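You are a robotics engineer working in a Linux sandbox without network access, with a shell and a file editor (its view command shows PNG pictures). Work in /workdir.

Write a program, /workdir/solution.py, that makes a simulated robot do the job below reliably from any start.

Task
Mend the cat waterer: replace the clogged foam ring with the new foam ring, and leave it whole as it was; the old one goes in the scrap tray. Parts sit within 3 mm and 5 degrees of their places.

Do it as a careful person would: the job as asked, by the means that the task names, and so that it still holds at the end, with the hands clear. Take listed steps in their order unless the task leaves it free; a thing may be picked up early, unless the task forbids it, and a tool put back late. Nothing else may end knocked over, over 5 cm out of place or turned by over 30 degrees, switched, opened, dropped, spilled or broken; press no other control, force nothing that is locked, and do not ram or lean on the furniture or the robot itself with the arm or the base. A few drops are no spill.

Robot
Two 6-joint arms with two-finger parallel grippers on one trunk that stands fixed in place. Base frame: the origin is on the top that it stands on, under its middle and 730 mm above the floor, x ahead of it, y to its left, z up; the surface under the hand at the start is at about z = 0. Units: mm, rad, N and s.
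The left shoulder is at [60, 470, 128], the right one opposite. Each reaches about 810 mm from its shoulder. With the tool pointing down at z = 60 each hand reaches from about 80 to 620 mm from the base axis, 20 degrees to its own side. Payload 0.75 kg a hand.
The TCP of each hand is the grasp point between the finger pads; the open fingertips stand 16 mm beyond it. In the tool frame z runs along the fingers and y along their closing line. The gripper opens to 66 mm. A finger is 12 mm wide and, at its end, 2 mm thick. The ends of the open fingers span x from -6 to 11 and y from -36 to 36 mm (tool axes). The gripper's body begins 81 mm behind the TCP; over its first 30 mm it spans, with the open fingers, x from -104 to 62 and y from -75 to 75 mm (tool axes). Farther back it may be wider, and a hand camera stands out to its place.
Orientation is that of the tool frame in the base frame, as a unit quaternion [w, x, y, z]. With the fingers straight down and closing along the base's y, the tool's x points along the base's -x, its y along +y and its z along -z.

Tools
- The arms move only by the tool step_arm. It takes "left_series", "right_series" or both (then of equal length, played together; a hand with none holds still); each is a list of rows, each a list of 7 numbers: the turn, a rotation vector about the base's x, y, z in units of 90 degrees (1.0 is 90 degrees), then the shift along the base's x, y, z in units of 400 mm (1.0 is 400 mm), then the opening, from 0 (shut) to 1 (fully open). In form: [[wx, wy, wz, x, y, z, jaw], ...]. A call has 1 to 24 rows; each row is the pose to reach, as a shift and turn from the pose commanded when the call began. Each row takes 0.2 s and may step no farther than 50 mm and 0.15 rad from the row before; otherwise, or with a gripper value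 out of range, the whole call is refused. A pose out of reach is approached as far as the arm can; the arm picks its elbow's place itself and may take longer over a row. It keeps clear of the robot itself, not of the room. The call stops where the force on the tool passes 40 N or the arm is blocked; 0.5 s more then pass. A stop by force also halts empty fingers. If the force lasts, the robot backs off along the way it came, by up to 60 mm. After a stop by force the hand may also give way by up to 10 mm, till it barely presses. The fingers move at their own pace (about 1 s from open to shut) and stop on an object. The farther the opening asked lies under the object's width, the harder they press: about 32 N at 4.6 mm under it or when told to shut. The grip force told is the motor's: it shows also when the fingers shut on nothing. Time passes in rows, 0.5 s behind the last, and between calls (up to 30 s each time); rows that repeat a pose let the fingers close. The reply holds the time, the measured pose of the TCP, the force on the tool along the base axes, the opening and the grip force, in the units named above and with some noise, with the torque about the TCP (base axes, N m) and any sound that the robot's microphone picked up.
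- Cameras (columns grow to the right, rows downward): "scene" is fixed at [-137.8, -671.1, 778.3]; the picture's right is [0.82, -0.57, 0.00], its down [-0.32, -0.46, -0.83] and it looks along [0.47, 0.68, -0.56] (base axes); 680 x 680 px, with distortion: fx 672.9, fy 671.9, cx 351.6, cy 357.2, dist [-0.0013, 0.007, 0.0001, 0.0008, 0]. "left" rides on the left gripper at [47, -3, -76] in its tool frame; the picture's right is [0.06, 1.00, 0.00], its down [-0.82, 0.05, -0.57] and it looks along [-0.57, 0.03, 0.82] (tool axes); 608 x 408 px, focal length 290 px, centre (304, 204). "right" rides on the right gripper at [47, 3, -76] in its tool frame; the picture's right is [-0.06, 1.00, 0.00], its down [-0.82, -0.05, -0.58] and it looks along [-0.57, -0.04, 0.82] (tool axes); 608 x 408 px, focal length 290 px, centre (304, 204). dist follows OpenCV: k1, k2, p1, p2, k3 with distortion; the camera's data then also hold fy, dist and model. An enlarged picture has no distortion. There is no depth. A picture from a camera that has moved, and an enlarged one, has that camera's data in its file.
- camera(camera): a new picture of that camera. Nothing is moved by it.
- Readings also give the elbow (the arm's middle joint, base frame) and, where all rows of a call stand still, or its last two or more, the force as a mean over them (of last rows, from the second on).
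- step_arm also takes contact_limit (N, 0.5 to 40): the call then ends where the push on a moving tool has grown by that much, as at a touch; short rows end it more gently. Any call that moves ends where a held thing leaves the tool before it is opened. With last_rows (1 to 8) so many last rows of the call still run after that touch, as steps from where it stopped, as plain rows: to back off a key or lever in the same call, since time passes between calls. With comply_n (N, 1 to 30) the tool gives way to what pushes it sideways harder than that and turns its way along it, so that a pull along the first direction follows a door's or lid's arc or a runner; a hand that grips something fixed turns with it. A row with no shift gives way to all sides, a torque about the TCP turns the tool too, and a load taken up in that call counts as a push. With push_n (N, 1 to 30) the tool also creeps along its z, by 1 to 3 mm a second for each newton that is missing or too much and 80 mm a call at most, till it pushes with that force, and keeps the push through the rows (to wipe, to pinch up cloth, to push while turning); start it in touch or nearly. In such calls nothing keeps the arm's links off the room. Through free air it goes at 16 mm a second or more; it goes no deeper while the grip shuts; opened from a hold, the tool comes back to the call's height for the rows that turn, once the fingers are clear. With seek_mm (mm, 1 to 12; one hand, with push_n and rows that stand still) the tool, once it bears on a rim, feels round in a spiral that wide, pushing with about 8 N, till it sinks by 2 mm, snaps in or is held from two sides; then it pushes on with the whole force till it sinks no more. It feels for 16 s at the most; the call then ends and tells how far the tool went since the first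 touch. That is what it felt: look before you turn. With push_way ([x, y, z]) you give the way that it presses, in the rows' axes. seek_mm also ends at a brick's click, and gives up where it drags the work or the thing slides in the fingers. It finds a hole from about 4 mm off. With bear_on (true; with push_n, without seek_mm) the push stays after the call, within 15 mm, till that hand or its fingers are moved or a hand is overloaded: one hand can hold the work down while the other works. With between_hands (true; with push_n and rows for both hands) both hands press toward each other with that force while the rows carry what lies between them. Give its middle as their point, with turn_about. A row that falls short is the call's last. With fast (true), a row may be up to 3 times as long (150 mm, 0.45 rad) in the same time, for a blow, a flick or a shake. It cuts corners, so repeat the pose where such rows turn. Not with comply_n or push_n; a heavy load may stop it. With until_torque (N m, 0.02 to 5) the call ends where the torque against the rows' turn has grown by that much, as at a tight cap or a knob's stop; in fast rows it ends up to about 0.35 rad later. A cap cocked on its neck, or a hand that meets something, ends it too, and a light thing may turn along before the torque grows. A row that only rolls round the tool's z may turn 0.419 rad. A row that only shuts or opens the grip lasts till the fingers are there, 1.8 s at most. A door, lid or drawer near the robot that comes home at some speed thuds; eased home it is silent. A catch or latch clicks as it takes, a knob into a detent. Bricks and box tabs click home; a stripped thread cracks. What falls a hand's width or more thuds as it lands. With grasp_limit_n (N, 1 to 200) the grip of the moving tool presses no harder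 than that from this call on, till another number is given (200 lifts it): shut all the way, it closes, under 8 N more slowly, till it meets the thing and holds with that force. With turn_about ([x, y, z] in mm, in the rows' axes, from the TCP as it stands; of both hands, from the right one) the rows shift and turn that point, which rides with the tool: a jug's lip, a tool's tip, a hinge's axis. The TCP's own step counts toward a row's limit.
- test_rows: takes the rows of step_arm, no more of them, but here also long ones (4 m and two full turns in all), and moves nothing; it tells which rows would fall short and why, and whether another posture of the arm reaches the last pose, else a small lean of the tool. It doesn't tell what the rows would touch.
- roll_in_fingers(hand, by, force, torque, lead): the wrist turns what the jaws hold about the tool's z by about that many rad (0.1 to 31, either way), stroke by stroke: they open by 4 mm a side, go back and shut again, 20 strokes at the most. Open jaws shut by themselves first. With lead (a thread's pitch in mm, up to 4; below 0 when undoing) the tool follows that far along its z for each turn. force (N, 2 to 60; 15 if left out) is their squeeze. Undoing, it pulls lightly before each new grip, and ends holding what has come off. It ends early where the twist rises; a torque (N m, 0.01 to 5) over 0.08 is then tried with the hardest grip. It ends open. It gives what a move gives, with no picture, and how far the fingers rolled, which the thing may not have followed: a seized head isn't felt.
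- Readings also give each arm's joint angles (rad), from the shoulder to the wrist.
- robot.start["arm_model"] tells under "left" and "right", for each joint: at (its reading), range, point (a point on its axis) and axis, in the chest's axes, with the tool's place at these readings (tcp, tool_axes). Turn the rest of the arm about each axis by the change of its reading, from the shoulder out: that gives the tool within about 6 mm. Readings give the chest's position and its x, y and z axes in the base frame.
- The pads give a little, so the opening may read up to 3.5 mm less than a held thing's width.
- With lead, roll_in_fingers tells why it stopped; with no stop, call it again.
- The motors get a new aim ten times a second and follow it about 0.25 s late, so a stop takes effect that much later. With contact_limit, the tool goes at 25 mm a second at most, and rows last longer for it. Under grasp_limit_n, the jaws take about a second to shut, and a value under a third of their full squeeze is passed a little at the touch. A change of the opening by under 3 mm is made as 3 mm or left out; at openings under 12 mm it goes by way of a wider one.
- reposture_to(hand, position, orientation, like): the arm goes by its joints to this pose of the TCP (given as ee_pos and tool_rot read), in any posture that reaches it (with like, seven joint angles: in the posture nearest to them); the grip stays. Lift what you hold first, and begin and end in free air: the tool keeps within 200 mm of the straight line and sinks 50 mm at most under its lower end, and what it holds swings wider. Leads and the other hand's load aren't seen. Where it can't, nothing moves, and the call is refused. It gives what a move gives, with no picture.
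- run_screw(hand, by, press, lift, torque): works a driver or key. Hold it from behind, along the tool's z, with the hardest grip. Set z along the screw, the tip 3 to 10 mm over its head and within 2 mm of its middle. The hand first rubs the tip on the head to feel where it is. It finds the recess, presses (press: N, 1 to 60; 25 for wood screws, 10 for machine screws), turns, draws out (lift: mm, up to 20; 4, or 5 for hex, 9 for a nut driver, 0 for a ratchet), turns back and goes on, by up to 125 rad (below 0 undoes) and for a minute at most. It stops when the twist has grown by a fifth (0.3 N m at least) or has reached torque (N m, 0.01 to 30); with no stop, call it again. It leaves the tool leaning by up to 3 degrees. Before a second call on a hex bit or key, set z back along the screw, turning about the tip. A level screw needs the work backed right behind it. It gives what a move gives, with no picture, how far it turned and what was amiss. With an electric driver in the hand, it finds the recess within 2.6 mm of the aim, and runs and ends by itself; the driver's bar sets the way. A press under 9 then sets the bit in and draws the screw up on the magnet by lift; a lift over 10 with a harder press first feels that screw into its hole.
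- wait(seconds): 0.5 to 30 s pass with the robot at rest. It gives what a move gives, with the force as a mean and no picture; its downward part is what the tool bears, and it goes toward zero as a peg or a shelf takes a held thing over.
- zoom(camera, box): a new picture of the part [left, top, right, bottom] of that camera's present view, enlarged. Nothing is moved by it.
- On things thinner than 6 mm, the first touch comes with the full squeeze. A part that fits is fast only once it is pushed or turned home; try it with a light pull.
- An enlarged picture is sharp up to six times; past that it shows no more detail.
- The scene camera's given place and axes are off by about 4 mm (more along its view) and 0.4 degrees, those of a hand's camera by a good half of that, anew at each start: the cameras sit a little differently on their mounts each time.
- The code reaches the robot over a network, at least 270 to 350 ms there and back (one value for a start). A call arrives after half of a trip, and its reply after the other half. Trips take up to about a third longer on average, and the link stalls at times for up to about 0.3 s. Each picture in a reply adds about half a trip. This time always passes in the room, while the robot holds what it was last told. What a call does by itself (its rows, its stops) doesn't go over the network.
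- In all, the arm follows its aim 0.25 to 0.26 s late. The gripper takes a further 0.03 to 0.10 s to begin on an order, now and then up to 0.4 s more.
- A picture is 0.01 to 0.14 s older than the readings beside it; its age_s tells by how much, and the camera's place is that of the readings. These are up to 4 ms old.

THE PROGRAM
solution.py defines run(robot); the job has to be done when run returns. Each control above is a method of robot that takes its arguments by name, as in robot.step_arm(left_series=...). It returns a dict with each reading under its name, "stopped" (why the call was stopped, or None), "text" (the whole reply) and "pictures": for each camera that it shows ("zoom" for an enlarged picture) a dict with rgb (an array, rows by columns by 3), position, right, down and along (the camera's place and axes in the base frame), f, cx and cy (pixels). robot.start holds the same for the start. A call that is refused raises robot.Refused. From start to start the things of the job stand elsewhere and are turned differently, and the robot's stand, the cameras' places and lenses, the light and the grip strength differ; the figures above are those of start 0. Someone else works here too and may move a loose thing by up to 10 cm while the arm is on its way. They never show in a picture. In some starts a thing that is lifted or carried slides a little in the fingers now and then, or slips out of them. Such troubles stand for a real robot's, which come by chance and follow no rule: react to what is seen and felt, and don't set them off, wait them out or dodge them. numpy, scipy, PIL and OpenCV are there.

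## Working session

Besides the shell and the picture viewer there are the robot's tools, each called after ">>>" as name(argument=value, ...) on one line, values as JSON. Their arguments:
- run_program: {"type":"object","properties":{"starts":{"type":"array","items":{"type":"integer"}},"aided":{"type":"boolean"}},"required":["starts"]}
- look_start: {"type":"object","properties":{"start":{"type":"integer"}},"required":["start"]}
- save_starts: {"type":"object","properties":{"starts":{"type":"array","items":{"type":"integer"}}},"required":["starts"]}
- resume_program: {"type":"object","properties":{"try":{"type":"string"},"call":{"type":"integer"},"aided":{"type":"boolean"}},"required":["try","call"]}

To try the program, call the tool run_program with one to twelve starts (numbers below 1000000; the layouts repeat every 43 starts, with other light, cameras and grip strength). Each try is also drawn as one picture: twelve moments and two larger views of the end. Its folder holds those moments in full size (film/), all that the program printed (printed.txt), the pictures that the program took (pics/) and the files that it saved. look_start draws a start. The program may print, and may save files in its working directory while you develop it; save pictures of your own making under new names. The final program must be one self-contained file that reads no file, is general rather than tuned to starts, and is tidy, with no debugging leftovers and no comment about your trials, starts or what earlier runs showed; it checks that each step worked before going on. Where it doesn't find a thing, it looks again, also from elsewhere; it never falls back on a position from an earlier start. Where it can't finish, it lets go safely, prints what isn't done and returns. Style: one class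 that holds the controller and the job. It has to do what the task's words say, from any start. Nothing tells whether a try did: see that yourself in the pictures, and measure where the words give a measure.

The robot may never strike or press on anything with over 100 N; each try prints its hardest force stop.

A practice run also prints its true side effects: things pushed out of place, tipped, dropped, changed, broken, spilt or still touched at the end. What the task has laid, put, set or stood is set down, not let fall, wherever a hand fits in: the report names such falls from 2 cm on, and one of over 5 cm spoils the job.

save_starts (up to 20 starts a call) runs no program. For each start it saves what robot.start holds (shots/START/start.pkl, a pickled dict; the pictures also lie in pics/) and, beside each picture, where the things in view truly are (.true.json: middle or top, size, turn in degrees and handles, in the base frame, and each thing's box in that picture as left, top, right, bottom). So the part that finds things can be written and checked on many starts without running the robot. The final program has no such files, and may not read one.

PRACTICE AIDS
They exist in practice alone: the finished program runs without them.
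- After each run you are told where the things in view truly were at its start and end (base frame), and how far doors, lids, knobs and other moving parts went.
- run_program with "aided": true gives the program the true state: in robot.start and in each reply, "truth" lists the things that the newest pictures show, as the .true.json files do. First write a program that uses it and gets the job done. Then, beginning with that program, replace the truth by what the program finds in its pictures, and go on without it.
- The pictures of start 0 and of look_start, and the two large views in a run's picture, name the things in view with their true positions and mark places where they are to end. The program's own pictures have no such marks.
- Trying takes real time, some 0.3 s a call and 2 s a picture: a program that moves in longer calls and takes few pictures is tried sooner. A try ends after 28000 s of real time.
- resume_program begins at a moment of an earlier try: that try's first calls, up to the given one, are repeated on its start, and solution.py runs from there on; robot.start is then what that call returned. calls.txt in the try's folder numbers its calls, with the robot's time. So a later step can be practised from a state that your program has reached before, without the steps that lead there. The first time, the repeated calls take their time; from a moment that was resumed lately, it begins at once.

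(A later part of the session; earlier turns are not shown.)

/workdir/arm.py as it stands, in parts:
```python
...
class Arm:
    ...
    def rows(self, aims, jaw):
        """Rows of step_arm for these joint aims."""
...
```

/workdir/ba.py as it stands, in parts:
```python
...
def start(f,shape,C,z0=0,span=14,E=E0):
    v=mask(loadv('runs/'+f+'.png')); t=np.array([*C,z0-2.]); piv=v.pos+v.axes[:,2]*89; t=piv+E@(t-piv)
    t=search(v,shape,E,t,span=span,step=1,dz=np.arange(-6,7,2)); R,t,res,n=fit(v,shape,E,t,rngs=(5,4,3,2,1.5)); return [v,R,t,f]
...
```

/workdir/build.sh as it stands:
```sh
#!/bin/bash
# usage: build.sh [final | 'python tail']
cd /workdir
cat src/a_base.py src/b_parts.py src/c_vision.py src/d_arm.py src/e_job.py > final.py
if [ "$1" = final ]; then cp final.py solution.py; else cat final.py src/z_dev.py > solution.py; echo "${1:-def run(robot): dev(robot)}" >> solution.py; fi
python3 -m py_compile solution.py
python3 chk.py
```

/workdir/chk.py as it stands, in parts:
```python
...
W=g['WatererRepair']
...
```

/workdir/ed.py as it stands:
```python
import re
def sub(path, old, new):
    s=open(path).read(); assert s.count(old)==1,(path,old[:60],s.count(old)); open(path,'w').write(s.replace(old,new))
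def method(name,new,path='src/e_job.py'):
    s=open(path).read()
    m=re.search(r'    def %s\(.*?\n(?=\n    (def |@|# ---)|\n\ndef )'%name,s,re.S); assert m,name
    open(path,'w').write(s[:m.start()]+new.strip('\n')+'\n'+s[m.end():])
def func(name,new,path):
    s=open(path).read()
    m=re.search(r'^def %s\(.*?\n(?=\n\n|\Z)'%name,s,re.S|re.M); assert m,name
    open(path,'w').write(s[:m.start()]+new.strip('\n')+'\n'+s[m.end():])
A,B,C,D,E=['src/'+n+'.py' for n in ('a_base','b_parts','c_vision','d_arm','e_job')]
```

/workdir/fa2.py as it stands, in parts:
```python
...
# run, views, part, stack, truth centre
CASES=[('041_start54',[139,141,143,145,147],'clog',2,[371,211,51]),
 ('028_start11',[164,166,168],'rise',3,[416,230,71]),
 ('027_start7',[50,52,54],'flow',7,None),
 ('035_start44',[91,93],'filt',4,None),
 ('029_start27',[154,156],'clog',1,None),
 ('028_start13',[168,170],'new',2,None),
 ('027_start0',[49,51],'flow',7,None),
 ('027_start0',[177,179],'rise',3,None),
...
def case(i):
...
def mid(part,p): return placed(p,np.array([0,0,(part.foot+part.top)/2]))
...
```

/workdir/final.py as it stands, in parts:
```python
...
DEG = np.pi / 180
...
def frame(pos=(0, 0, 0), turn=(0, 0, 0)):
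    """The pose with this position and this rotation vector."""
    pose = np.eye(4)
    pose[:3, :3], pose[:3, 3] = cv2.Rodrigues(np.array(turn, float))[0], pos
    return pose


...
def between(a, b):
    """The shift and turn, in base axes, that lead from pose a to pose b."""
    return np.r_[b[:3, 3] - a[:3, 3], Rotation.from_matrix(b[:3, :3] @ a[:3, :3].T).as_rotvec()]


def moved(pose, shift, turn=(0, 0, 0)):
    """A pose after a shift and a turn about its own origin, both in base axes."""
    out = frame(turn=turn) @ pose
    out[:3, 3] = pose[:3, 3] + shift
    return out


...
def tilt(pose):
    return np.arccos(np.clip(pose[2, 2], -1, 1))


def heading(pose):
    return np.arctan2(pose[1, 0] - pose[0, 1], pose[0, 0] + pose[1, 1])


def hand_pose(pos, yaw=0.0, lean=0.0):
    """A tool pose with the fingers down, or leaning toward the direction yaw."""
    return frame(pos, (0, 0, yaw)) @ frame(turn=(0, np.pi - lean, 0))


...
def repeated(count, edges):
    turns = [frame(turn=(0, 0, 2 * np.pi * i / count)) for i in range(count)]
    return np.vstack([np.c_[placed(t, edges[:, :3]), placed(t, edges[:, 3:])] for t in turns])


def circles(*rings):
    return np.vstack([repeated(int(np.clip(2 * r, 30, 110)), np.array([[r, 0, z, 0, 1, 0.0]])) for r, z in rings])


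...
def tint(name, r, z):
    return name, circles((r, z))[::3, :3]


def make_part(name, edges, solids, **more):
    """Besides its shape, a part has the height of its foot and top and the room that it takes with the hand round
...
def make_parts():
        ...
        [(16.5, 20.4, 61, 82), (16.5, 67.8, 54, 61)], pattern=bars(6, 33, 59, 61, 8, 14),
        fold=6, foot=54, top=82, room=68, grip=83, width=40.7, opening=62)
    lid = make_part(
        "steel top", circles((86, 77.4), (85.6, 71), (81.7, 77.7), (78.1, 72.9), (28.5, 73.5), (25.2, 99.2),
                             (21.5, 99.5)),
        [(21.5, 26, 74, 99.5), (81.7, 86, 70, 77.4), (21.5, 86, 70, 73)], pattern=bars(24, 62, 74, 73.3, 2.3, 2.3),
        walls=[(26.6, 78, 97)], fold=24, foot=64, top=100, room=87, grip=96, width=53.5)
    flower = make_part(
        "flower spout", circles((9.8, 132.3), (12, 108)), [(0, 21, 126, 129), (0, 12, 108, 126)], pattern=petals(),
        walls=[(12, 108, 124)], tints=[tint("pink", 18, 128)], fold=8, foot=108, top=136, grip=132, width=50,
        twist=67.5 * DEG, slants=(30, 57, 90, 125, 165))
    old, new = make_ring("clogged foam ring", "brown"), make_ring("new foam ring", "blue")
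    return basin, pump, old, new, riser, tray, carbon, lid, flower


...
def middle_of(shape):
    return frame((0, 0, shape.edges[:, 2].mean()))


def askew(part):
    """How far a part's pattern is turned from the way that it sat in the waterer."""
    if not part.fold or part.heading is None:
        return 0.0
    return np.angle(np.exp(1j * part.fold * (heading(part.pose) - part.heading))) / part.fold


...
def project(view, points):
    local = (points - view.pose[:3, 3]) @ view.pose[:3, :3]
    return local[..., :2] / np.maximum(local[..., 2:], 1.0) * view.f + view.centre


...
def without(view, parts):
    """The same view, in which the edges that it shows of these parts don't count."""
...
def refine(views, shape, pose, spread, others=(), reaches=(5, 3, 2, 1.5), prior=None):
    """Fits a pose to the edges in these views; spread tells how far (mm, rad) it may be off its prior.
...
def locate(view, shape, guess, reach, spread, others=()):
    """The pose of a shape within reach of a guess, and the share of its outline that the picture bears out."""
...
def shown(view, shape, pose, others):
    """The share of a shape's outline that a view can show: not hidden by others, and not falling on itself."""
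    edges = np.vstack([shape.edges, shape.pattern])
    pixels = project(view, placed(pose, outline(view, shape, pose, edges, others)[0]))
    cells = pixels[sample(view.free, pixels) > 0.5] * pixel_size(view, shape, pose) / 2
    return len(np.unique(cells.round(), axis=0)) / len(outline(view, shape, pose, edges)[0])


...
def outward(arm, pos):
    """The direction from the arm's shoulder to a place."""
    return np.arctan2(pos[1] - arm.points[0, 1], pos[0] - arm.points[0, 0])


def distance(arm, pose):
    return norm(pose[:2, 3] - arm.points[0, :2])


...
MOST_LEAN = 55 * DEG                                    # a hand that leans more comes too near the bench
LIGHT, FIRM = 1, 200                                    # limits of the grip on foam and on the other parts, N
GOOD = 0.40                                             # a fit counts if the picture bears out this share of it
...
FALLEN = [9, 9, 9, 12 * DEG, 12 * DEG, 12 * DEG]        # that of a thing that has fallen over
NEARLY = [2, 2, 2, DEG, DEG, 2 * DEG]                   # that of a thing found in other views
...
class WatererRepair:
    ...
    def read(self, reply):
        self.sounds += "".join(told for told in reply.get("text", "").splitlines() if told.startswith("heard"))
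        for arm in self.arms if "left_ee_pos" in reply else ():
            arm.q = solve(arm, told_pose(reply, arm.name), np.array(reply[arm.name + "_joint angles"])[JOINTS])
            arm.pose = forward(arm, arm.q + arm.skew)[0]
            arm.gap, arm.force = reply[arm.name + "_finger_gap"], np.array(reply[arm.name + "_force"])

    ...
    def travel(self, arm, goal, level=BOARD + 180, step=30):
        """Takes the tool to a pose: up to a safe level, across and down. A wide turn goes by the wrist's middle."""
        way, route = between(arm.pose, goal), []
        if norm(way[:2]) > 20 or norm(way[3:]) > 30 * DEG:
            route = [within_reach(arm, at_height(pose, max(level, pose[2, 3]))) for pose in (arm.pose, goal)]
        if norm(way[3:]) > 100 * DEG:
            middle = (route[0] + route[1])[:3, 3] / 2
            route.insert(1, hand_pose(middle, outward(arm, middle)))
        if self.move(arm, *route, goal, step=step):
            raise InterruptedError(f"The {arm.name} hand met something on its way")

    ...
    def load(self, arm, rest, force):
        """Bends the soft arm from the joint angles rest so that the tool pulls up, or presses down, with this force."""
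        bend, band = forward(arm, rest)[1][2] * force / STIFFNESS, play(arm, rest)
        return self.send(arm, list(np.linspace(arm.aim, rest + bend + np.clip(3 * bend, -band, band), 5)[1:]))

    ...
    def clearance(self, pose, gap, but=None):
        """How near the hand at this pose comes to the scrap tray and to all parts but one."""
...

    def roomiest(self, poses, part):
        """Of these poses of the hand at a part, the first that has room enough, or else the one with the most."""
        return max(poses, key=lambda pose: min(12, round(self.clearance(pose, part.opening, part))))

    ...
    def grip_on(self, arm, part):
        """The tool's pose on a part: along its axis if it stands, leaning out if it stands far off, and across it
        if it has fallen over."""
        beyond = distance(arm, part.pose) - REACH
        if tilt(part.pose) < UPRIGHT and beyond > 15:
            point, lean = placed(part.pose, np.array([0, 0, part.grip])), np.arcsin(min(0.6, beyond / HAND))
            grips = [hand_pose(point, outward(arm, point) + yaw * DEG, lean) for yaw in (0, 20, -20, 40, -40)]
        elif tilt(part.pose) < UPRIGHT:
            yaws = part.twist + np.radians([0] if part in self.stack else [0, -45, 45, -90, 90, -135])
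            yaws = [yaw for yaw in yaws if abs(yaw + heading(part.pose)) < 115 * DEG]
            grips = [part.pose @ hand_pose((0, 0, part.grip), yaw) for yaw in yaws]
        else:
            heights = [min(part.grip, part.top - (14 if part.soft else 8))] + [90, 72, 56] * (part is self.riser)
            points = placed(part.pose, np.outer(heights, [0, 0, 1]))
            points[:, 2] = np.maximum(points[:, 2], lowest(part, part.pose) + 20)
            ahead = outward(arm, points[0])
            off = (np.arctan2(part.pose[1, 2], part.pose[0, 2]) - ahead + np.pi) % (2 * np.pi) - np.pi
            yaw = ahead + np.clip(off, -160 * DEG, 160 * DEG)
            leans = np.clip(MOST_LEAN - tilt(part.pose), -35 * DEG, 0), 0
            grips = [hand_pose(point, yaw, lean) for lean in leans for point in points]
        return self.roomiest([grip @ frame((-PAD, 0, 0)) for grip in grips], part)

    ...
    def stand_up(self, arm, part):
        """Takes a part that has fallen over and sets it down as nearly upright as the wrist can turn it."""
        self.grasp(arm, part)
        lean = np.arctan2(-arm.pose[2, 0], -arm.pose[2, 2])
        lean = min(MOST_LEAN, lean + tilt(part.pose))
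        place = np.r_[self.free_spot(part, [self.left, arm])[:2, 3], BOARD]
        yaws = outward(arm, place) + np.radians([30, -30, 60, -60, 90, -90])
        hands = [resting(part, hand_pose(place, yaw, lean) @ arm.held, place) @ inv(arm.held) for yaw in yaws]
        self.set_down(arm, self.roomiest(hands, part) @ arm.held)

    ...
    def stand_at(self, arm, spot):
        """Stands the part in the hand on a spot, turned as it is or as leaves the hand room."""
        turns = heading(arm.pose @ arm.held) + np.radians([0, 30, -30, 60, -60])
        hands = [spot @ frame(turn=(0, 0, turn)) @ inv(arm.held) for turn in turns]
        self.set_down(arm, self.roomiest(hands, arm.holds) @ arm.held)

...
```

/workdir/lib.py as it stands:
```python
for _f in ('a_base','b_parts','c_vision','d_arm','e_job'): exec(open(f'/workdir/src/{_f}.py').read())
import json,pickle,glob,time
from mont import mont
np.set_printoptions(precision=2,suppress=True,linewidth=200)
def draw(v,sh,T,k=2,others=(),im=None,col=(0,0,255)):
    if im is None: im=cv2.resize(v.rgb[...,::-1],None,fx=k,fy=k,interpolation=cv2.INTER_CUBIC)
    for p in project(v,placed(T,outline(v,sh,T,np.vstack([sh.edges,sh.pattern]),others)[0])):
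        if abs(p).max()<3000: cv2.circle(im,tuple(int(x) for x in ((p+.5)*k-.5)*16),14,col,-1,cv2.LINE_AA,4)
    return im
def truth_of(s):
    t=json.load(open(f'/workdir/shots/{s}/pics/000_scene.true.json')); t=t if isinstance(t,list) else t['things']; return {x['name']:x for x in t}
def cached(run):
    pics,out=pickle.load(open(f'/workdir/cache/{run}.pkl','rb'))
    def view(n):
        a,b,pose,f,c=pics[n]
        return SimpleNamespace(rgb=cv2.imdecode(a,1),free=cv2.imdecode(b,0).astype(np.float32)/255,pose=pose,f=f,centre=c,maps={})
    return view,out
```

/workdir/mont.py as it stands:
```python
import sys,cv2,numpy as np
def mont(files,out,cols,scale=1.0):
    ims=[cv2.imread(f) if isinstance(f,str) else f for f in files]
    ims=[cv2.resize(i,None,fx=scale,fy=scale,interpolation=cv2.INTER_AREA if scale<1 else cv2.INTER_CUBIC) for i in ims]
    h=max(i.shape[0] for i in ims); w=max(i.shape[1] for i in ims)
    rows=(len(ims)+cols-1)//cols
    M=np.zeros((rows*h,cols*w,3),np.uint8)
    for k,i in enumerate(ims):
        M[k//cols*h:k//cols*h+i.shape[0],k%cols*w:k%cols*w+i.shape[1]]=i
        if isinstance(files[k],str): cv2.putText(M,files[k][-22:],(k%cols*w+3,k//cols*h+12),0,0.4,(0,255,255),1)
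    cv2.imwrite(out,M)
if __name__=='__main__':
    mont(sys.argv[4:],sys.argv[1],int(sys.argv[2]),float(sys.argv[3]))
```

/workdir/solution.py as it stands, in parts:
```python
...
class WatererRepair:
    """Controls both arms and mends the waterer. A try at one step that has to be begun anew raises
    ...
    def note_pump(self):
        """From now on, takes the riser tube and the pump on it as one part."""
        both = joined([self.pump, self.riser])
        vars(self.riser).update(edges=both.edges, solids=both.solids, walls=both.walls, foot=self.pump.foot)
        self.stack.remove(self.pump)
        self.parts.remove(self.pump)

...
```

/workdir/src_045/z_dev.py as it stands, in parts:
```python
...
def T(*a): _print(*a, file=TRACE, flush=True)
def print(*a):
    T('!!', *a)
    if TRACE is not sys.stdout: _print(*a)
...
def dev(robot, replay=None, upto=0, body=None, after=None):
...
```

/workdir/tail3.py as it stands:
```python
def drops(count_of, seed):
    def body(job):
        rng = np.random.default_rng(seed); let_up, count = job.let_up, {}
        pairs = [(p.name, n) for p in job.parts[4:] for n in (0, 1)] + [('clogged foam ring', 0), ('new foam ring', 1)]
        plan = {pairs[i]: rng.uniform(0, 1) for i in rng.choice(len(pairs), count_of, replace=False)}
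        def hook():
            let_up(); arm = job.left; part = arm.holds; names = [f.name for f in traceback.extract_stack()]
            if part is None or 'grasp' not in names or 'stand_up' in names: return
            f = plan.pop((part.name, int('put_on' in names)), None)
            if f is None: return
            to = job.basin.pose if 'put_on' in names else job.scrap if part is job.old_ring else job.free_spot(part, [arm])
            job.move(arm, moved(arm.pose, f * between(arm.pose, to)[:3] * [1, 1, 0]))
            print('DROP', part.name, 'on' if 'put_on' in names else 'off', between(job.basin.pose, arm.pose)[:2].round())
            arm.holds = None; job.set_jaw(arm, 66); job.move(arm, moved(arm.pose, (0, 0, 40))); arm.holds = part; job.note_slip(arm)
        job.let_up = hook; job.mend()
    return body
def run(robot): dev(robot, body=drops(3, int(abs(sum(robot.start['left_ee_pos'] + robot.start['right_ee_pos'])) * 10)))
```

View /workdir/m.png

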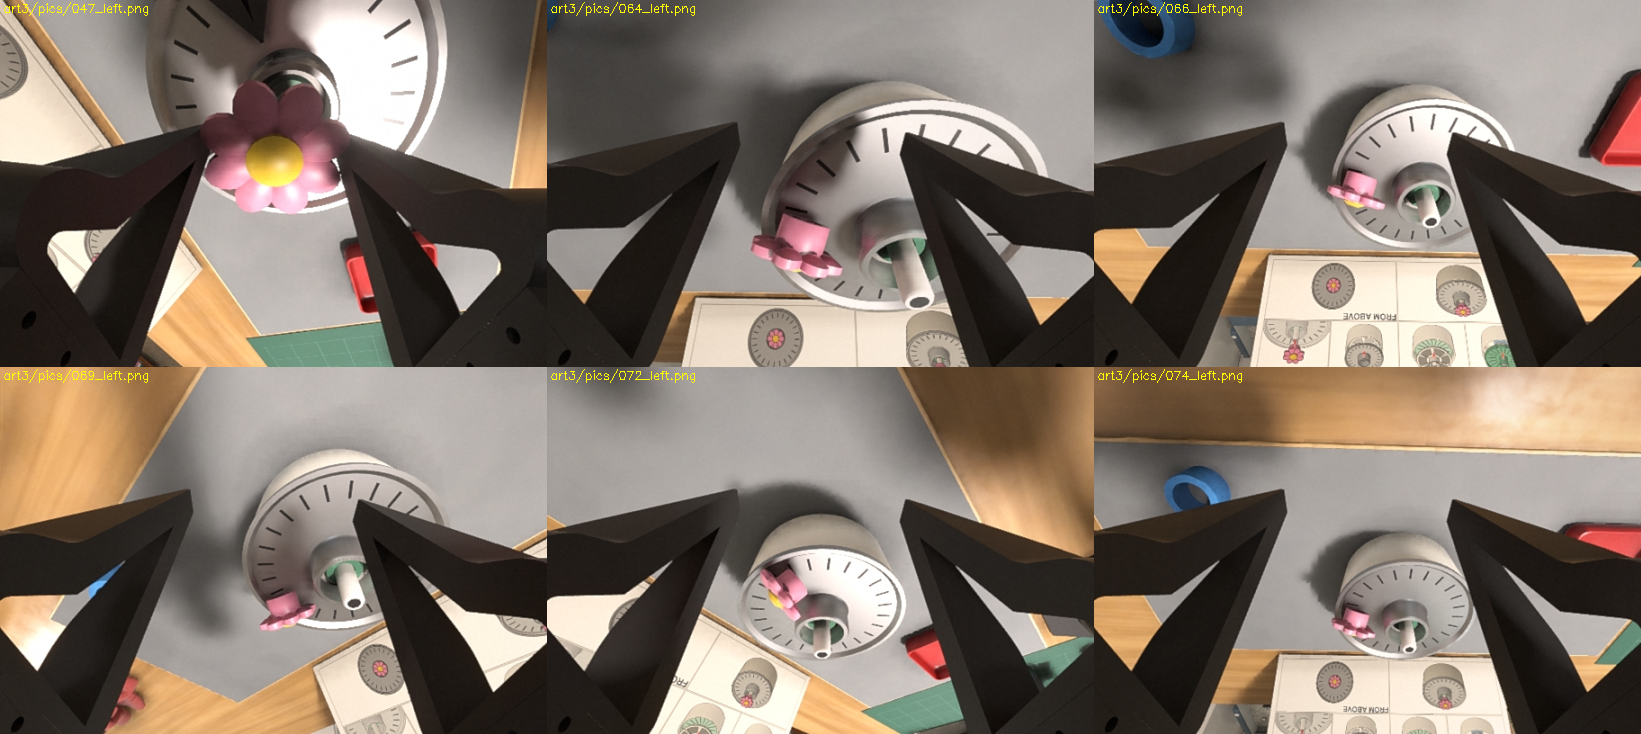

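```bash
cd /workdir && cat > fa3.py <<'EOF'
__name__='x'; exec(open('fa2.py').read())
CASES.append(('046_start3',[47,49,51,53,55,57],'flow',7,None))
ims=[]
run,views,ns,part,known,places=case(-1); others=[(o.solids,o.pose) for o in known]
V=[without(v,known) for v in views]
best=None
for az in (-25,-10,5):
  for sp in range(0,45,9):
    az_=az*DEG; g=frame(turn=54*DEG*np.array([-np.sin(az_),np.cos(az_),0]))@frame(turn=(0,0,sp*DEG)); g=moved(g,np.array([353,94,101])-mid(part,g))
    p,_=refine(V[:5],part,g,FALLEN,others,(8,5,3,3))
    R=[refine([v],part,p,NEARLY,others,(3,2,1.5)) for v in V]
    s=[r[1]*np.sqrt(shown(v,part,r[0],others)) for r,v in zip(R,V)]
    if best is None or np.mean(s)>best[0]: best=np.mean(s),p,R; print(az,sp,mid(part,p),tilt(p)/DEG,np.array([r[1] for r in R]),np.array(s))
for v,r in zip(views,best[2]):
    c=(project(v,mid(part,r[0]))*4).astype(int); ims.append(draw(v,part,r[0],4,others)[max(0,c[1]-230):c[1]+230,max(0,c[0]-260):c[0]+260])
mont(ims,'m.png',3)
EOF
python3 fa3.py
```

```text
-25 0 [353.27  95.72 102.08] 48.27777445808117 [0.23 0.29 0.26 0.34 0.39 0.2 ] [0.17 0.19 0.15 0.25 0.23 0.17]
```

View /workdir/m.png

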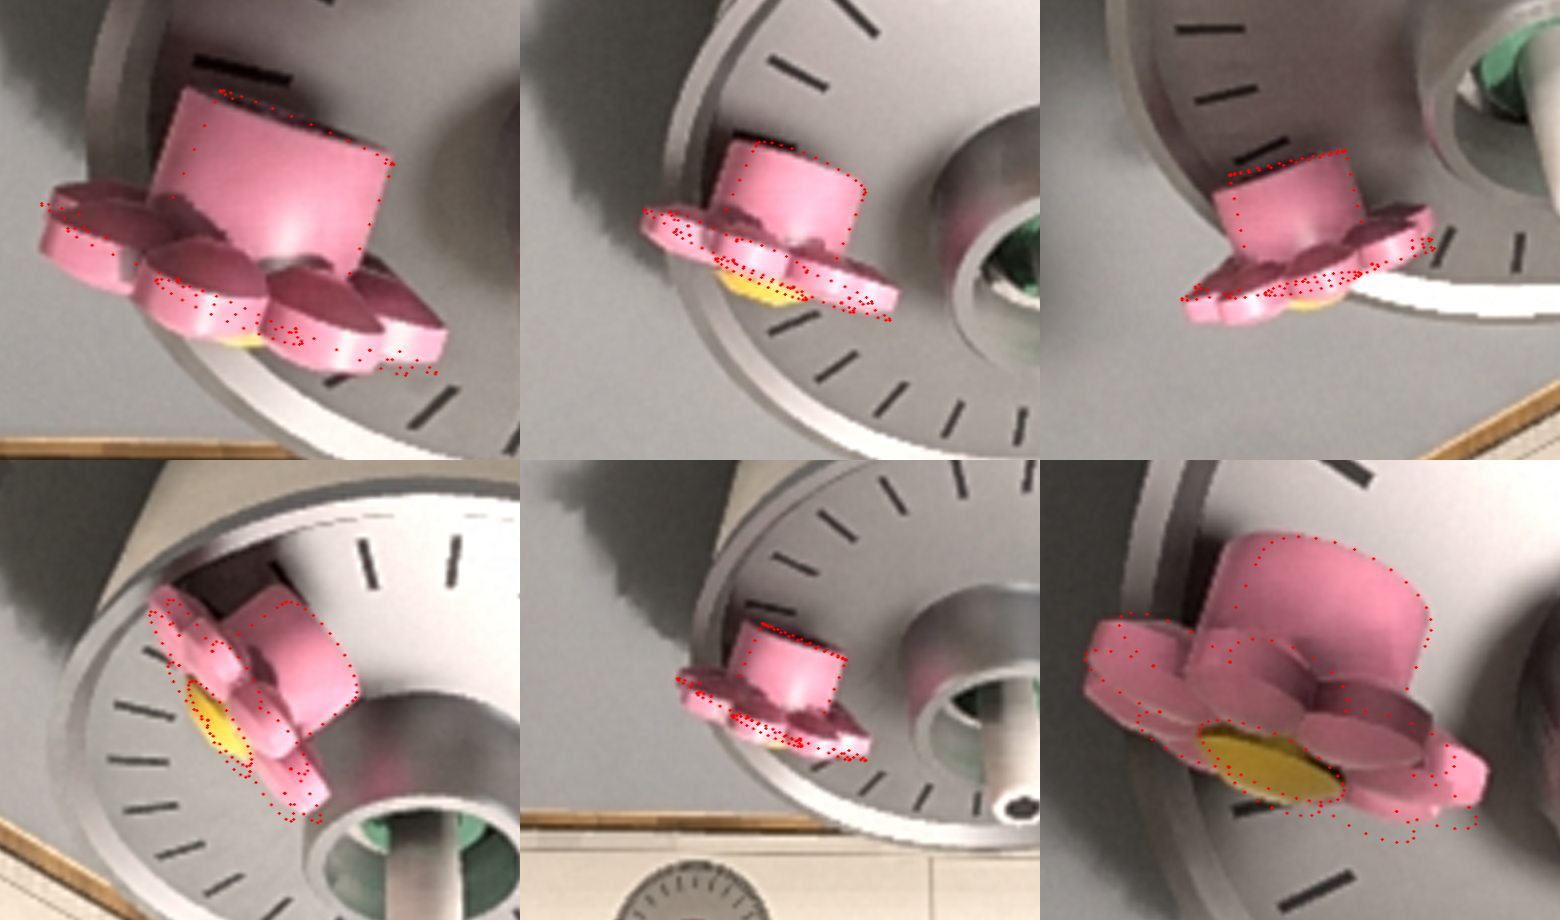

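```bash
cd /workdir && cat > fl1.py <<'EOF'
__name__='x'; exec(open('fa2.py').read())
CASES.append(('046_start3',[47,49,51,53,55,57],'flow',7,None))
run,views,ns,part,known,places=case(-1); others=[(o.solids,o.pose) for o in known]
def model(x):
    rs,zf,zt,zb,c,a,b,ry,zy=x; t=np.linspace(-1.6,1.6,9)
    pet=repeated(8,np.vstack([np.c_[c+a*np.cos(t),b*np.sin(t),0*t+z,-1.2*np.sin(t),np.cos(t),0*t] for z in (zb,zt)]))
    return make_part('flower',circles((ry,zy),(rs,zf)),[(0,25,zb,zt),(0,rs,zf,zb)],pattern=pet,walls=[(rs,zf,124)],fold=8,foot=108,top=136,tints=part.tints)
x=np.array([14.3,108,131.5,126.5,18,8.6,7.1,9.8,133.5]); M=model(x)
best=(0,None)
for az in (-25,-15):
  for sp in range(0,45,6):
    az_=az*DEG; g=frame(turn=54*DEG*np.array([-np.sin(az_),np.cos(az_),0]))@frame(turn=(0,0,sp*DEG)); g=moved(g,np.array([353,94,101])-mid(part,g))
    p,_=refine(views,M,g,FALLEN,others,(8,5,3,3)); R=[refine([v],M,p,NEARLY,others,(3,2,1.5)) for v in views]
    if np.mean([r[1] for r in R])>best[0]: best=np.mean([r[1] for r in R]),R
print([round(r[1],2) for r in best[1]],tilt(best[1][0][0])/DEG)
D=[[v,r[0],others,NEARLY] for v,r in zip(views,best[1])]
for run in ('027_start0','031_start30','031_start33','035_start44','041_start54','028_start13'):
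    vw,out=cached(run)
    for e in [e for e in out if e[1].name.startswith('flower') and e[3]>.55][:4]: D.append([vw(e[0]),e[2],(),[3,3,3,DEG,DEG,3*DEG]]); print(round(e[3],2),end=' ')
print()
def score(x,keep=False):
    M=model(x); R=[refine([v],M,p,s,o,(3,2,1.5) if keep else (2,1.5)) for v,p,o,s in D]
    if keep:
        for d,r in zip(D,R): d[1]=r[0]
    q=np.array([r[1] for r in R]); return q if keep else q[:6].mean()+q[6:].mean()
for it in range(4):
    print(x,score(x,True),flush=True); s=score(x)
    for i in (0,2,3,4,5,6,7,8):
        for d in (.4,-.4) if it<2 else (.2,-.2):
            while True:
                y=x.copy(); y[i]+=d; t=score(y)
                if t<=s: break
                x,s=y,t
print(x,score(x,True))
ims=[]
for v,p,o,s in D[:12]:
    c=(project(v,mid(part,p))*3).astype(int); ims.append(draw(v,model(x),p,3,o)[max(0,c[1]-170):c[1]+230,max(0,c[0]-220):c[0]+220])
mont(ims,'m.png',4)
EOF
OMP_NUM_THREADS=1 timeout 570 python3 fl1.py
```

```text
[np.float64(0.49), np.float64(0.55), np.float64(0.43), np.float64(0.36), np.float64(0.47), np.float64(0.37)] 53.64722854268876
0.72 0.7 0.64 0.72 0.75 0.68 0.6 0.59 0.71 0.67 0.6 0.67 0.75 0.66 0.66 0.72 0.73 0.65 0.61 0.65 0.74 0.72 0.62 0.72 
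[ 14.3 108.  131.5 126.5  18.    8.6   7.1   9.8 133.5] [0.51 0.55 0.44 0.38 0.48 0.38 0.62 0.56 0.46 0.63 0.62 0.56 0.47 0.47 0.6  0.52 0.52 0.57 0.62 0.49 0.49 0.53 0.64 0.54 0.51 0.57 0.61 0.56 0.48 0.6 ]
[ 14.3 108.  130.7 126.1  18.    8.6   7.1   9.8 133.5] [0.52 0.54 0.44 0.42 0.47 0.45 0.66 0.61 0.61 0.65 0.67 0.61 0.58 0.58 0.64 0.59 0.6  0.7  0.66 0.58 0.62 0.68 0.65 0.6  0.6  0.65 0.67 0.63 0.61 0.72]
[ 14.3 108.  130.7 126.1  18.    8.6   7.1   9.8 133.5] [0.53 0.54 0.44 0.42 0.47 0.45 0.66 0.61 0.61 0.65 0.68 0.61 0.58 0.57 0.64 0.59 0.6  0.7  0.66 0.58 0.61 0.68 0.65 0.6  0.6  0.65 0.67 0.64 0.61 0.72]
[ 14.3 108.  130.7 126.1  17.8   8.6   7.1   9.8 133.5] [0.53 0.54 0.44 0.42 0.46 0.46 0.66 0.63 0.64 0.66 0.67 0.63 0.6  0.6  0.63 0.6  0.6  0.69 0.66 0.6  0.62 0.69 0.64 0.61 0.63 0.67 0.66 0.65 0.63 0.73]
[ 14.3 108.  130.7 126.1  17.8   8.6   7.1   9.8 133.5] [0.53 0.54 0.44 0.42 0.46 0.46 0.66 0.63 0.64 0.66 0.67 0.63 0.6  0.6  0.63 0.6  0.6  0.69 0.66 0.6  0.63 0.69 0.65 0.61 0.63 0.67 0.66 0.64 0.62 0.73]
```

View /workdir/m.png

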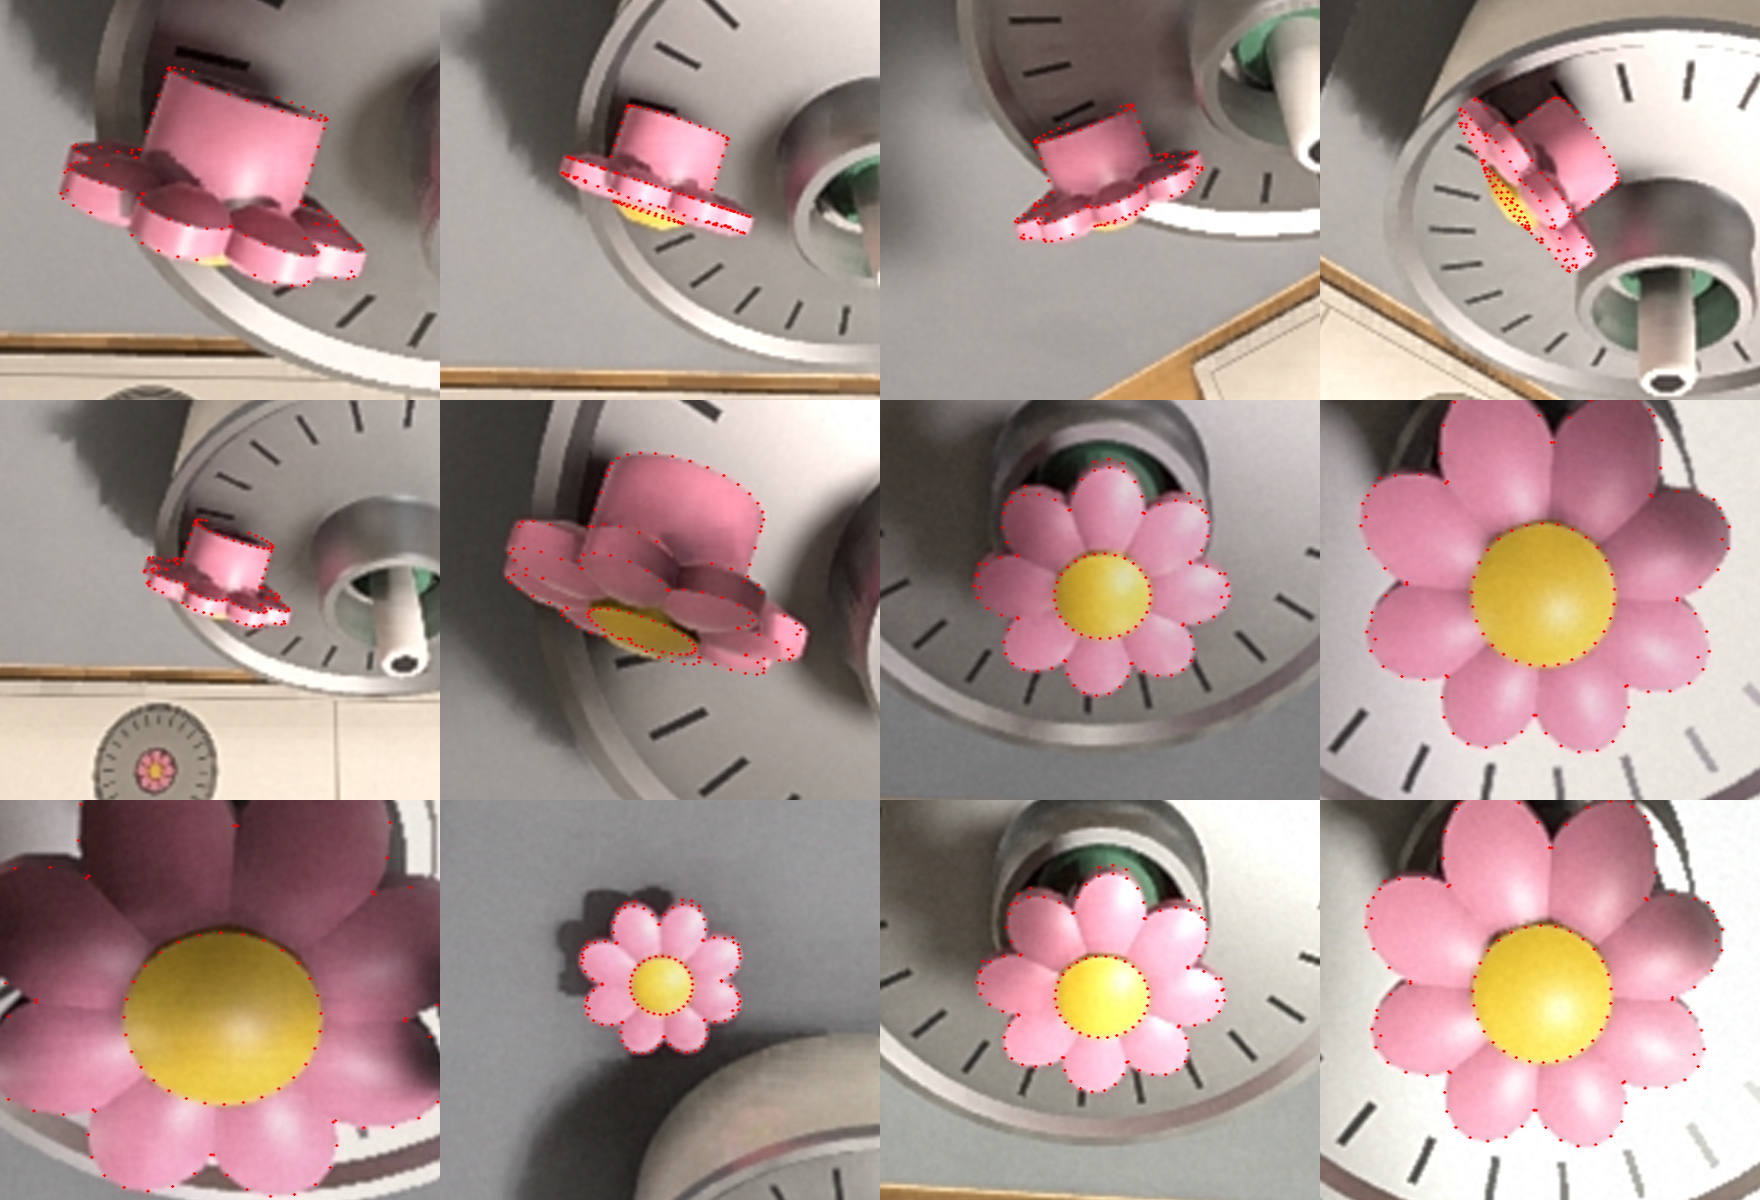

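```bash
cd /workdir && python3 - <<'EOF'
from ed import *
func('petals','''
def petals(z):
    a = np.linspace(-1.7, 1.7, 11)
    return repeated(8, np.c_[17.9 + 8.6 * np.cos(a), 7.1 * np.sin(a), 0 * a + z, -1.2 * np.sin(a), np.cos(a), 0 * a])
''',B)
sub(B,'''circles((9.8, 132.3), (12, 108)), [(0, 21, 126, 129), (0, 12, 108, 126)], pattern=petals(),
        walls=[(12, 108, 124)], tints=[tint("pink", 18, 128)], fold=8, foot=108, top=136, grip=132, width=50,
        twist=67.5 * DEG, slants=(30, 57, 90, 125, 165))''','''circles((9.8, 132.5), (14.3, 107)), [(0, 25, 125, 129.6), (0, 14.3, 108, 125)],
        pattern=np.vstack([petals(125), petals(129.6)]), walls=[(14.3, 107, 123)], tints=[tint("pink", 18, 128)],
        fold=8, foot=108, top=136, grip=132, width=50, twist=67.5 * DEG, slants=(30, 57, 90, 125, 165))''')
sub(D,'''def distance(arm, pose):''','''def roll(arm, pose):
    """How far the wrist is rolled from its middle at this pose of the tool."""
    return wrapped(heading(pose @ hand_pose((0, 0, 0))) - outward(arm, pose[:3, 3]))


def distance(arm, pose):''')
sub(A,'''def hand_pose(''','''def wrapped(angle):
    return (angle + np.pi) % (2 * np.pi) - np.pi


def hand_pose(''')
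sub(B,"np.angle(np.exp(1j * part.fold * (heading(part.pose) - part.heading))) / part.fold","wrapped(part.fold * (heading(part.pose) - part.heading)) / part.fold")
sub(E,'''            off = (np.arctan2(part.pose[1, 2], part.pose[0, 2]) - ahead + np.pi) % (2 * np.pi) - np.pi
            yaw = ahead + np.clip(off, -160 * DEG, 160 * DEG)
''','''            yaw = ahead + np.clip(wrapped(np.arctan2(part.pose[1, 2], part.pose[0, 2]) - ahead), -MOST_ROLL, MOST_ROLL)
''')
sub(E,'''LIGHT, FIRM =''','''MOST_ROLL = 160 * DEG                                   # a wrist that is rolled farther comes too near its end
LIGHT, FIRM =''')
sub(E,'''        if norm(way[3:]) > 100 * DEG:
''','''        if route and (norm(way[3:]) > 100 * DEG or abs(roll(arm, goal) - roll(arm, arm.pose)) > np.pi):
''')
method('roomiest','''
    def roomiest(self, arm, poses, part):
        """Of these poses of the hand at a part, the first that has room enough, or else the one with the most."""
        return max(poses, key=lambda pose: (abs(roll(arm, pose)) < MOST_ROLL + 3 * DEG,
                                            min(12, round(self.clearance(pose, part.opening, part)))))
''')
sub(E,"self.roomiest([grip @","self.roomiest(arm, [grip @")
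sub(E,"self.roomiest(hands, part)","self.roomiest(arm, hands, part)")
sub(E,"self.roomiest(hands, arm.holds)","self.roomiest(arm, hands, arm.holds)")
sub(E,"[0, -45, 45, -90, 90, -135])","[0, -45, 45, -90, 90, -135, 135, -180])")
EOF
./build.sh; cat > fl2.py <<'EOF'
exec(open('lib.py').read())
F=make_parts()[-1]; rows=[]
for run in ('027_start0','031_start30','031_start33','035_start44','041_start54','028_start13','031_start36','031_start37'):
    vw,out=cached(run)
    for e in [e for e in out if e[1].name.startswith('flower') and e[3]>.5 and len(e[4])>=3 and e[4][1]<20][:9]:
        p,q=locate(vw(e[0]),F,*e[4]); m=middle_of(F)
        rows.append(np.r_[between(e[2]@m,p@m)*[1,1,1,57,57,57],e[3],q,e[4][1]])
R=np.array(rows)
for k in np.unique(R[:,-1]): S=R[R[:,-1]==k]; print(k,len(S),'\n',S.mean(0),'\n',S.std(0),'\n',S.min(0),'\n',S.max(0))
EOF
OMP_NUM_THREADS=1 timeout 500 python3 fl2.py; python3 - <<'EOF'
import pickle,glob,numpy as np
for d in sorted(glob.glob('/workdir/runs/041*'))[:12]:
    log=pickle.load(open(d+'/log.pkl','rb'))
    r=[np.degrees(l[2]['left_joint angles'][-1]) for l in log if 'left_joint angles' in l[2]]; print(round(min(r)),round(max(r)),end='; ')
EOF
```

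```text
3.0 19 
 [-0.06  0.01 -0.07  0.01 -0.01  0.04  0.71  0.66  3.  ] 
 [0.11 0.03 0.18 0.03 0.03 0.06 0.04 0.04 0.  ] 
 [-0.29 -0.04 -0.42 -0.03 -0.08 -0.05  0.64  0.58  3.  ] 
 [0.12 0.09 0.27 0.08 0.04 0.2  0.75 0.7  3.  ]
8.0 23 
 [-0.02 -0.06 -0.11 -0.01  0.04 -0.02  0.63  0.63  8.  ] 
 [0.04 0.08 0.11 0.12 0.1  0.06 0.04 0.04 0.  ] 
 [-0.07 -0.23 -0.33 -0.2  -0.19 -0.14  0.58  0.57  8.  ] 
 [0.07 0.08 0.1  0.23 0.22 0.07 0.72 0.74 8.  ]
15.0 20 
 [-0.07 -0.05  0.04  0.03 -0.02 -0.01  0.75  0.68 15.  ] 
 [0.09 0.05 0.12 0.06 0.07 0.03 0.04 0.03 0.  ] 
 [-0.24 -0.13 -0.36 -0.03 -0.3  -0.07  0.65  0.6  15.  ] 
 [ 0.18  0.06  0.2   0.25  0.01  0.06  0.79  0.73 15.  ]
-3 147; -2 127; -1 131; -3 131; -27 116; -1 114; -3 151; -2 151; -30 113; 9 134; 11 150; -1 112; 
```

```bash
cd /workdir && python3 - <<'EOF'
from ed import *
sub('tail3.py',"def drops(count_of, seed):","def drops(count_of, salt=0):")
sub('tail3.py',"rng = np.random.default_rng(seed);","rng = np.random.default_rng(salt + int(abs(sum(job.robot.start['left_ee_pos'] + job.robot.start['right_ee_pos'])) * 10));")
s=open('tail3.py').read(); s=s[:s.index('def run(robot)')]
s+='''def resumed(robot, runs, **kw):
    for r in runs:
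        log = pickle.load(open(f"/workdir/runs/{r}/log.pkl", "rb"))
        for k in range(1, len(log)):
            if abs(log[k][2].get("time", 0) - robot.start["time"]) < .15 and norm(np.subtract(log[k][2]["left_ee_pos"], robot.start["left_ee_pos"])) < 1: return dev(robot, r, k, **kw)
    print("no match")
'''
open('src/z_dev.py','a').write('\n'+s)
EOF
./build.sh 'def run(robot): resumed(robot, ["046_start3", "046_start6"], body=drops(3))'
```

```text
(no output)
```

>>> resume_program(try="046_start3", call=45, aided=true)

```text
start 3: the program ran to its end; ended at 108 s after 0 calls; force stops 0; side effects: none; picture: runs/047_start3/film.png
truly, at the start (base frame, mm): new foam ring middle [230.0, -92.0, 25.0], turned 138.0 degrees; filter tray middle [360.0, 150.0, 77.0], turned -90.0 degrees; carbon filter middle [360.0, 150.0, 77.0], turned -90.0 degrees; steel top middle [360.0, 150.0, 91.0], turned -90.0 degrees; riser tube middle [360.0, 150.0, 90.0], turned -90.0 degrees; flower spout middle [360.0, 150.0, 131.0], turned -90.0 degrees; scrap top [310.0, 420.0, 13.0], turned -90.0 degrees; red shorts middle [304.0, -429.0, 34.0], its own corners (two of the hem, then the upper outer ends) [[258.0, -419.0, 1.0], [267.0, -548.0, 1.0], [371.0, -547.0, 5.0], [397.0, -399.0, 2.0]], the middle of its top edge [324.0, -505.0, 1.0], 18% lying open; waterer basin middle [360.0, 150.0, 44.0], turned -90.0 degrees; scrap tray middle [310.0, 420.0, 22.0], turned -90.0 degrees; grey project board middle [360.0, 150.0, 5.0], turned -90.0 degrees; address label middle [240.0, 660.0, 77.0], turned -90.0 degrees
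truly, at the end (base frame, mm): new foam ring middle [230.0, -92.0, 25.0], turned 138.0 degrees; filter tray middle [360.0, 150.0, 77.0], turned -90.0 degrees; carbon filter middle [360.0, 150.0, 77.0], turned -90.0 degrees; steel top middle [360.0, 150.0, 91.0], turned -90.0 degrees; riser tube middle [360.0, 150.0, 90.0], turned -90.0 degrees; flower spout middle [351.0, 88.0, 103.0], turned -97.0 degrees; scrap top [310.0, 420.0, 13.0], turned -90.0 degrees; waterer basin middle [360.0, 150.0, 44.0], turned -90.0 degrees; grey project board middle [360.0, 150.0, 5.0], turned -90.0 degrees; red shorts middle [304.0, -429.0, 34.0], its own corners (two of the hem, then the upper outer ends) [[258.0, -419.0, 1.0], [267.0, -548.0, 1.0], [371.0, -547.0, 5.0], [397.0, -399.0, 2.0]], the middle of its top edge [324.0, -505.0, 1.0], 18% lying open; cat waterer leaflet middle [657.0, 150.0, 133.0], turned -90.0 degrees; scrap tray middle [310.0, 420.0, 22.0], turned -90.0 degrees
s.n][0] == name, (s.n, s.old[s.n][0], name)
           ^^^^^^^^^^^^^^^^^^^^^
AssertionError: (13, 'step_arm', 'camera')

calls 13 time 31.8
```

>>> resume_program(try="046_start6", call=263, aided=true)

```text
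start 6: the program ran to its end; ended at 658 s after 0 calls; force stops 0; side effects: none; picture: runs/048_start6/film.png
truly, at the start (base frame, mm): new foam ring middle [287.0, -36.0, 25.0], turned 100.0 degrees; filter tray middle [360.0, 200.0, 77.0], turned -90.0 degrees; carbon filter middle [360.0, 200.0, 77.0], turned -90.0 degrees; steel top middle [360.0, 200.0, 91.0], turned -90.0 degrees; riser tube middle [360.0, 200.0, 90.0], turned -90.0 degrees; flower spout middle [360.0, 200.0, 131.0], turned -90.0 degrees; scrap top [310.0, 470.0, 13.0], turned -90.0 degrees; red shorts middle [304.0, -379.0, 34.0], its own corners (two of the hem, then the upper outer ends) [[258.0, -369.0, 1.0], [267.0, -498.0, 1.0], [371.0, -497.0, 5.0], [397.0, -349.0, 2.0]], the middle of its top edge [324.0, -455.0, 1.0], 18% lying open; waterer basin middle [360.0, 200.0, 44.0], turned -90.0 degrees; scrap tray middle [310.0, 470.0, 22.0], turned -90.0 degrees; grey project board middle [360.0, 200.0, 5.0], turned -90.0 degrees
truly, at the end (base frame, mm): new foam ring middle [360.0, 201.0, 31.0], turned 95.0 degrees; filter tray middle [96.0, 260.0, 18.0], turned 51.0 degrees; carbon filter middle [249.0, 327.0, 23.0], turned -89.0 degrees; steel top middle [459.0, 374.0, 27.0], turned -91.0 degrees; riser tube middle [360.0, 200.0, 90.0], turned -91.0 degrees; flower spout middle [117.0, 120.0, 14.0], turned -90.0 degrees; clogged foam ring middle [310.0, 470.0, 29.0], turned -81.0 degrees; scrap top [310.0, 470.0, 13.0], turned -90.0 degrees; waterer basin middle [360.0, 200.0, 44.0], turned -90.0 degrees; grey project board middle [360.0, 200.0, 5.0], turned -90.0 degrees; scrap tray middle [310.0, 470.0, 22.0], turned -90.0 degrees
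DROP clogged foam ring off [-20. 140.]
The clogged foam ring slipped from the fingers.
.n][0] == name, (s.n, s.old[s.n][0], name)
           ^^^^^^^^^^^^^^^^^^^^^
AssertionError: (152, 'camera', 'step_arm')

calls 152 time 336.1
```

```bash
cd /workdir && python3 - <<'EOF'
s=open('src/z_dev.py').read(); s=s[:s.index('def resumed')]
s+='''def resumed(robot, runs, body=None, steps=99):
    """replays an earlier whole try with its own code, then hands the state to the present code"""
    import io
    for r in runs:
        log = pickle.load(open(f"/workdir/runs/{r}/log.pkl", "rb"))
        ks = [k for k in range(1, len(log)) if abs(log[k][2].get("time", 0) - robot.start["time"]) < .15 and norm(np.subtract(log[k][2]["left_ee_pos"], robot.start["left_ee_pos"])) < 1]
        if ks: break
    g = {'OFFLINE': True}; done = [0]
    with contextlib.redirect_stdout(io.StringIO()):
        exec(compile(open(f'/workdir/runs/{r}/solution.py').read(), 's', 'exec'), g); Old = g['Tape']; W = g['WatererRepair']; att = W.attempt
        class T2(Old):
            def __init__(s, robot, replay=None, upto=0): Old.__init__(s, None, r, ks[0])
            def save(s): pass
        def attempt(s, *a): att(s, *a); done[0] += 1
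        g['Tape'], W.attempt = T2, attempt
        try: g['run'](SimpleNamespace(start=log[0][2]))
        except SystemExit: pass
    old = g['JOB']; T('resumed', r, ks[0], old.robot.n, 'steps done', done[0])
    def go(job):
        by = {p.name: p for p in job.parts}; job.robot.n = ks[0]; job.robot.old = None
        for p in old.parts: by[p.name].pose, by[p.name].heading = p.pose, p.heading
        if len(old.parts) < 9: job.note_pump()
        job.stack = [by[p.name] for p in old.stack]
        for a, b in zip(job.arms, old.arms): vars(a).update(vars(b)); a.holds = b.holds and by[b.holds.name]
        for k in ('scrap', 'clutter', 'bearing', 'sounds'): setattr(job, k, getattr(old, k))
        att, count = job.attempt, [0]
        def attempt(*a):
            count[0] += 1
            if done[0] < count[0] <= done[0] + steps: att(*a)
        job.attempt = attempt; (body or WatererRepair.mend)(job)
    dev(robot, r, 0, go)
'''
open('src/z_dev.py','w').write(s)
EOF
./build.sh 'def run(robot): resumed(robot, ["046_start3", "046_start6"], steps=1)'
```

```text
(no output)
```

>>> resume_program(try="046_start3", call=45, aided=true)

```text
start 3: the program ran to its end; ended at 371 s after 92 calls; force stops 0; side effects: none; picture: runs/049_start3/film.png
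truly, at the start (base frame, mm): new foam ring middle [230.0, -92.0, 25.0], turned 138.0 degrees; filter tray middle [360.0, 150.0, 77.0], turned -90.0 degrees; carbon filter middle [360.0, 150.0, 77.0], turned -90.0 degrees; steel top middle [360.0, 150.0, 91.0], turned -90.0 degrees; riser tube middle [360.0, 150.0, 90.0], turned -90.0 degrees; flower spout middle [360.0, 150.0, 131.0], turned -90.0 degrees; scrap top [310.0, 420.0, 13.0], turned -90.0 degrees; red shorts middle [304.0, -429.0, 34.0], its own corners (two of the hem, then the upper outer ends) [[258.0, -419.0, 1.0], [267.0, -548.0, 1.0], [371.0, -547.0, 5.0], [397.0, -399.0, 2.0]], the middle of its top edge [324.0, -505.0, 1.0], 18% lying open; waterer basin middle [360.0, 150.0, 44.0], turned -90.0 degrees; scrap tray middle [310.0, 420.0, 22.0], turned -90.0 degrees; grey project board middle [360.0, 150.0, 5.0], turned -90.0 degrees; address label middle [240.0, 660.0, 77.0], turned -90.0 degrees
truly, at the end (base frame, mm): new foam ring middle [230.0, -92.0, 25.0], turned 138.0 degrees; filter tray middle [360.0, 150.0, 77.0], turned -90.0 degrees; carbon filter middle [359.0, 151.0, 77.0], turned -90.0 degrees; steel top middle [359.0, 152.0, 91.0], turned -90.0 degrees; riser tube middle [360.0, 150.0, 90.0], turned -90.0 degrees; flower spout middle [273.0, 16.0, 23.0], turned -52.0 degrees; scrap top [310.0, 420.0, 13.0], turned -90.0 degrees; waterer basin middle [360.0, 150.0, 44.0], turned -90.0 degrees; grey project board middle [360.0, 150.0, 5.0], turned -90.0 degrees; red shorts middle [304.0, -429.0, 34.0], its own corners (two of the hem, then the upper outer ends) [[258.0, -419.0, 1.0], [267.0, -548.0, 1.0], [371.0, -547.0, 5.0], [397.0, -399.0, 2.0]], the middle of its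 top edge [324.0, -505.0, 1.0], 18% lying open; cat waterer leaflet middle [657.0, 150.0, 133.0], turned -90.0 degrees; scrap tray middle [310.0, 420.0, 22.0], turned -90.0 degrees
The flower spout has fallen over.
The fingers met something on their way round the flower spout.
The flower spout has fallen over.
The fingers met something on their way round the flower spout.
The flower spout has fallen over.
The fingers met something on their way round the flower spout.
The flower spout has fallen over.
The waterer is mended.
calls 137 time 369.8
```

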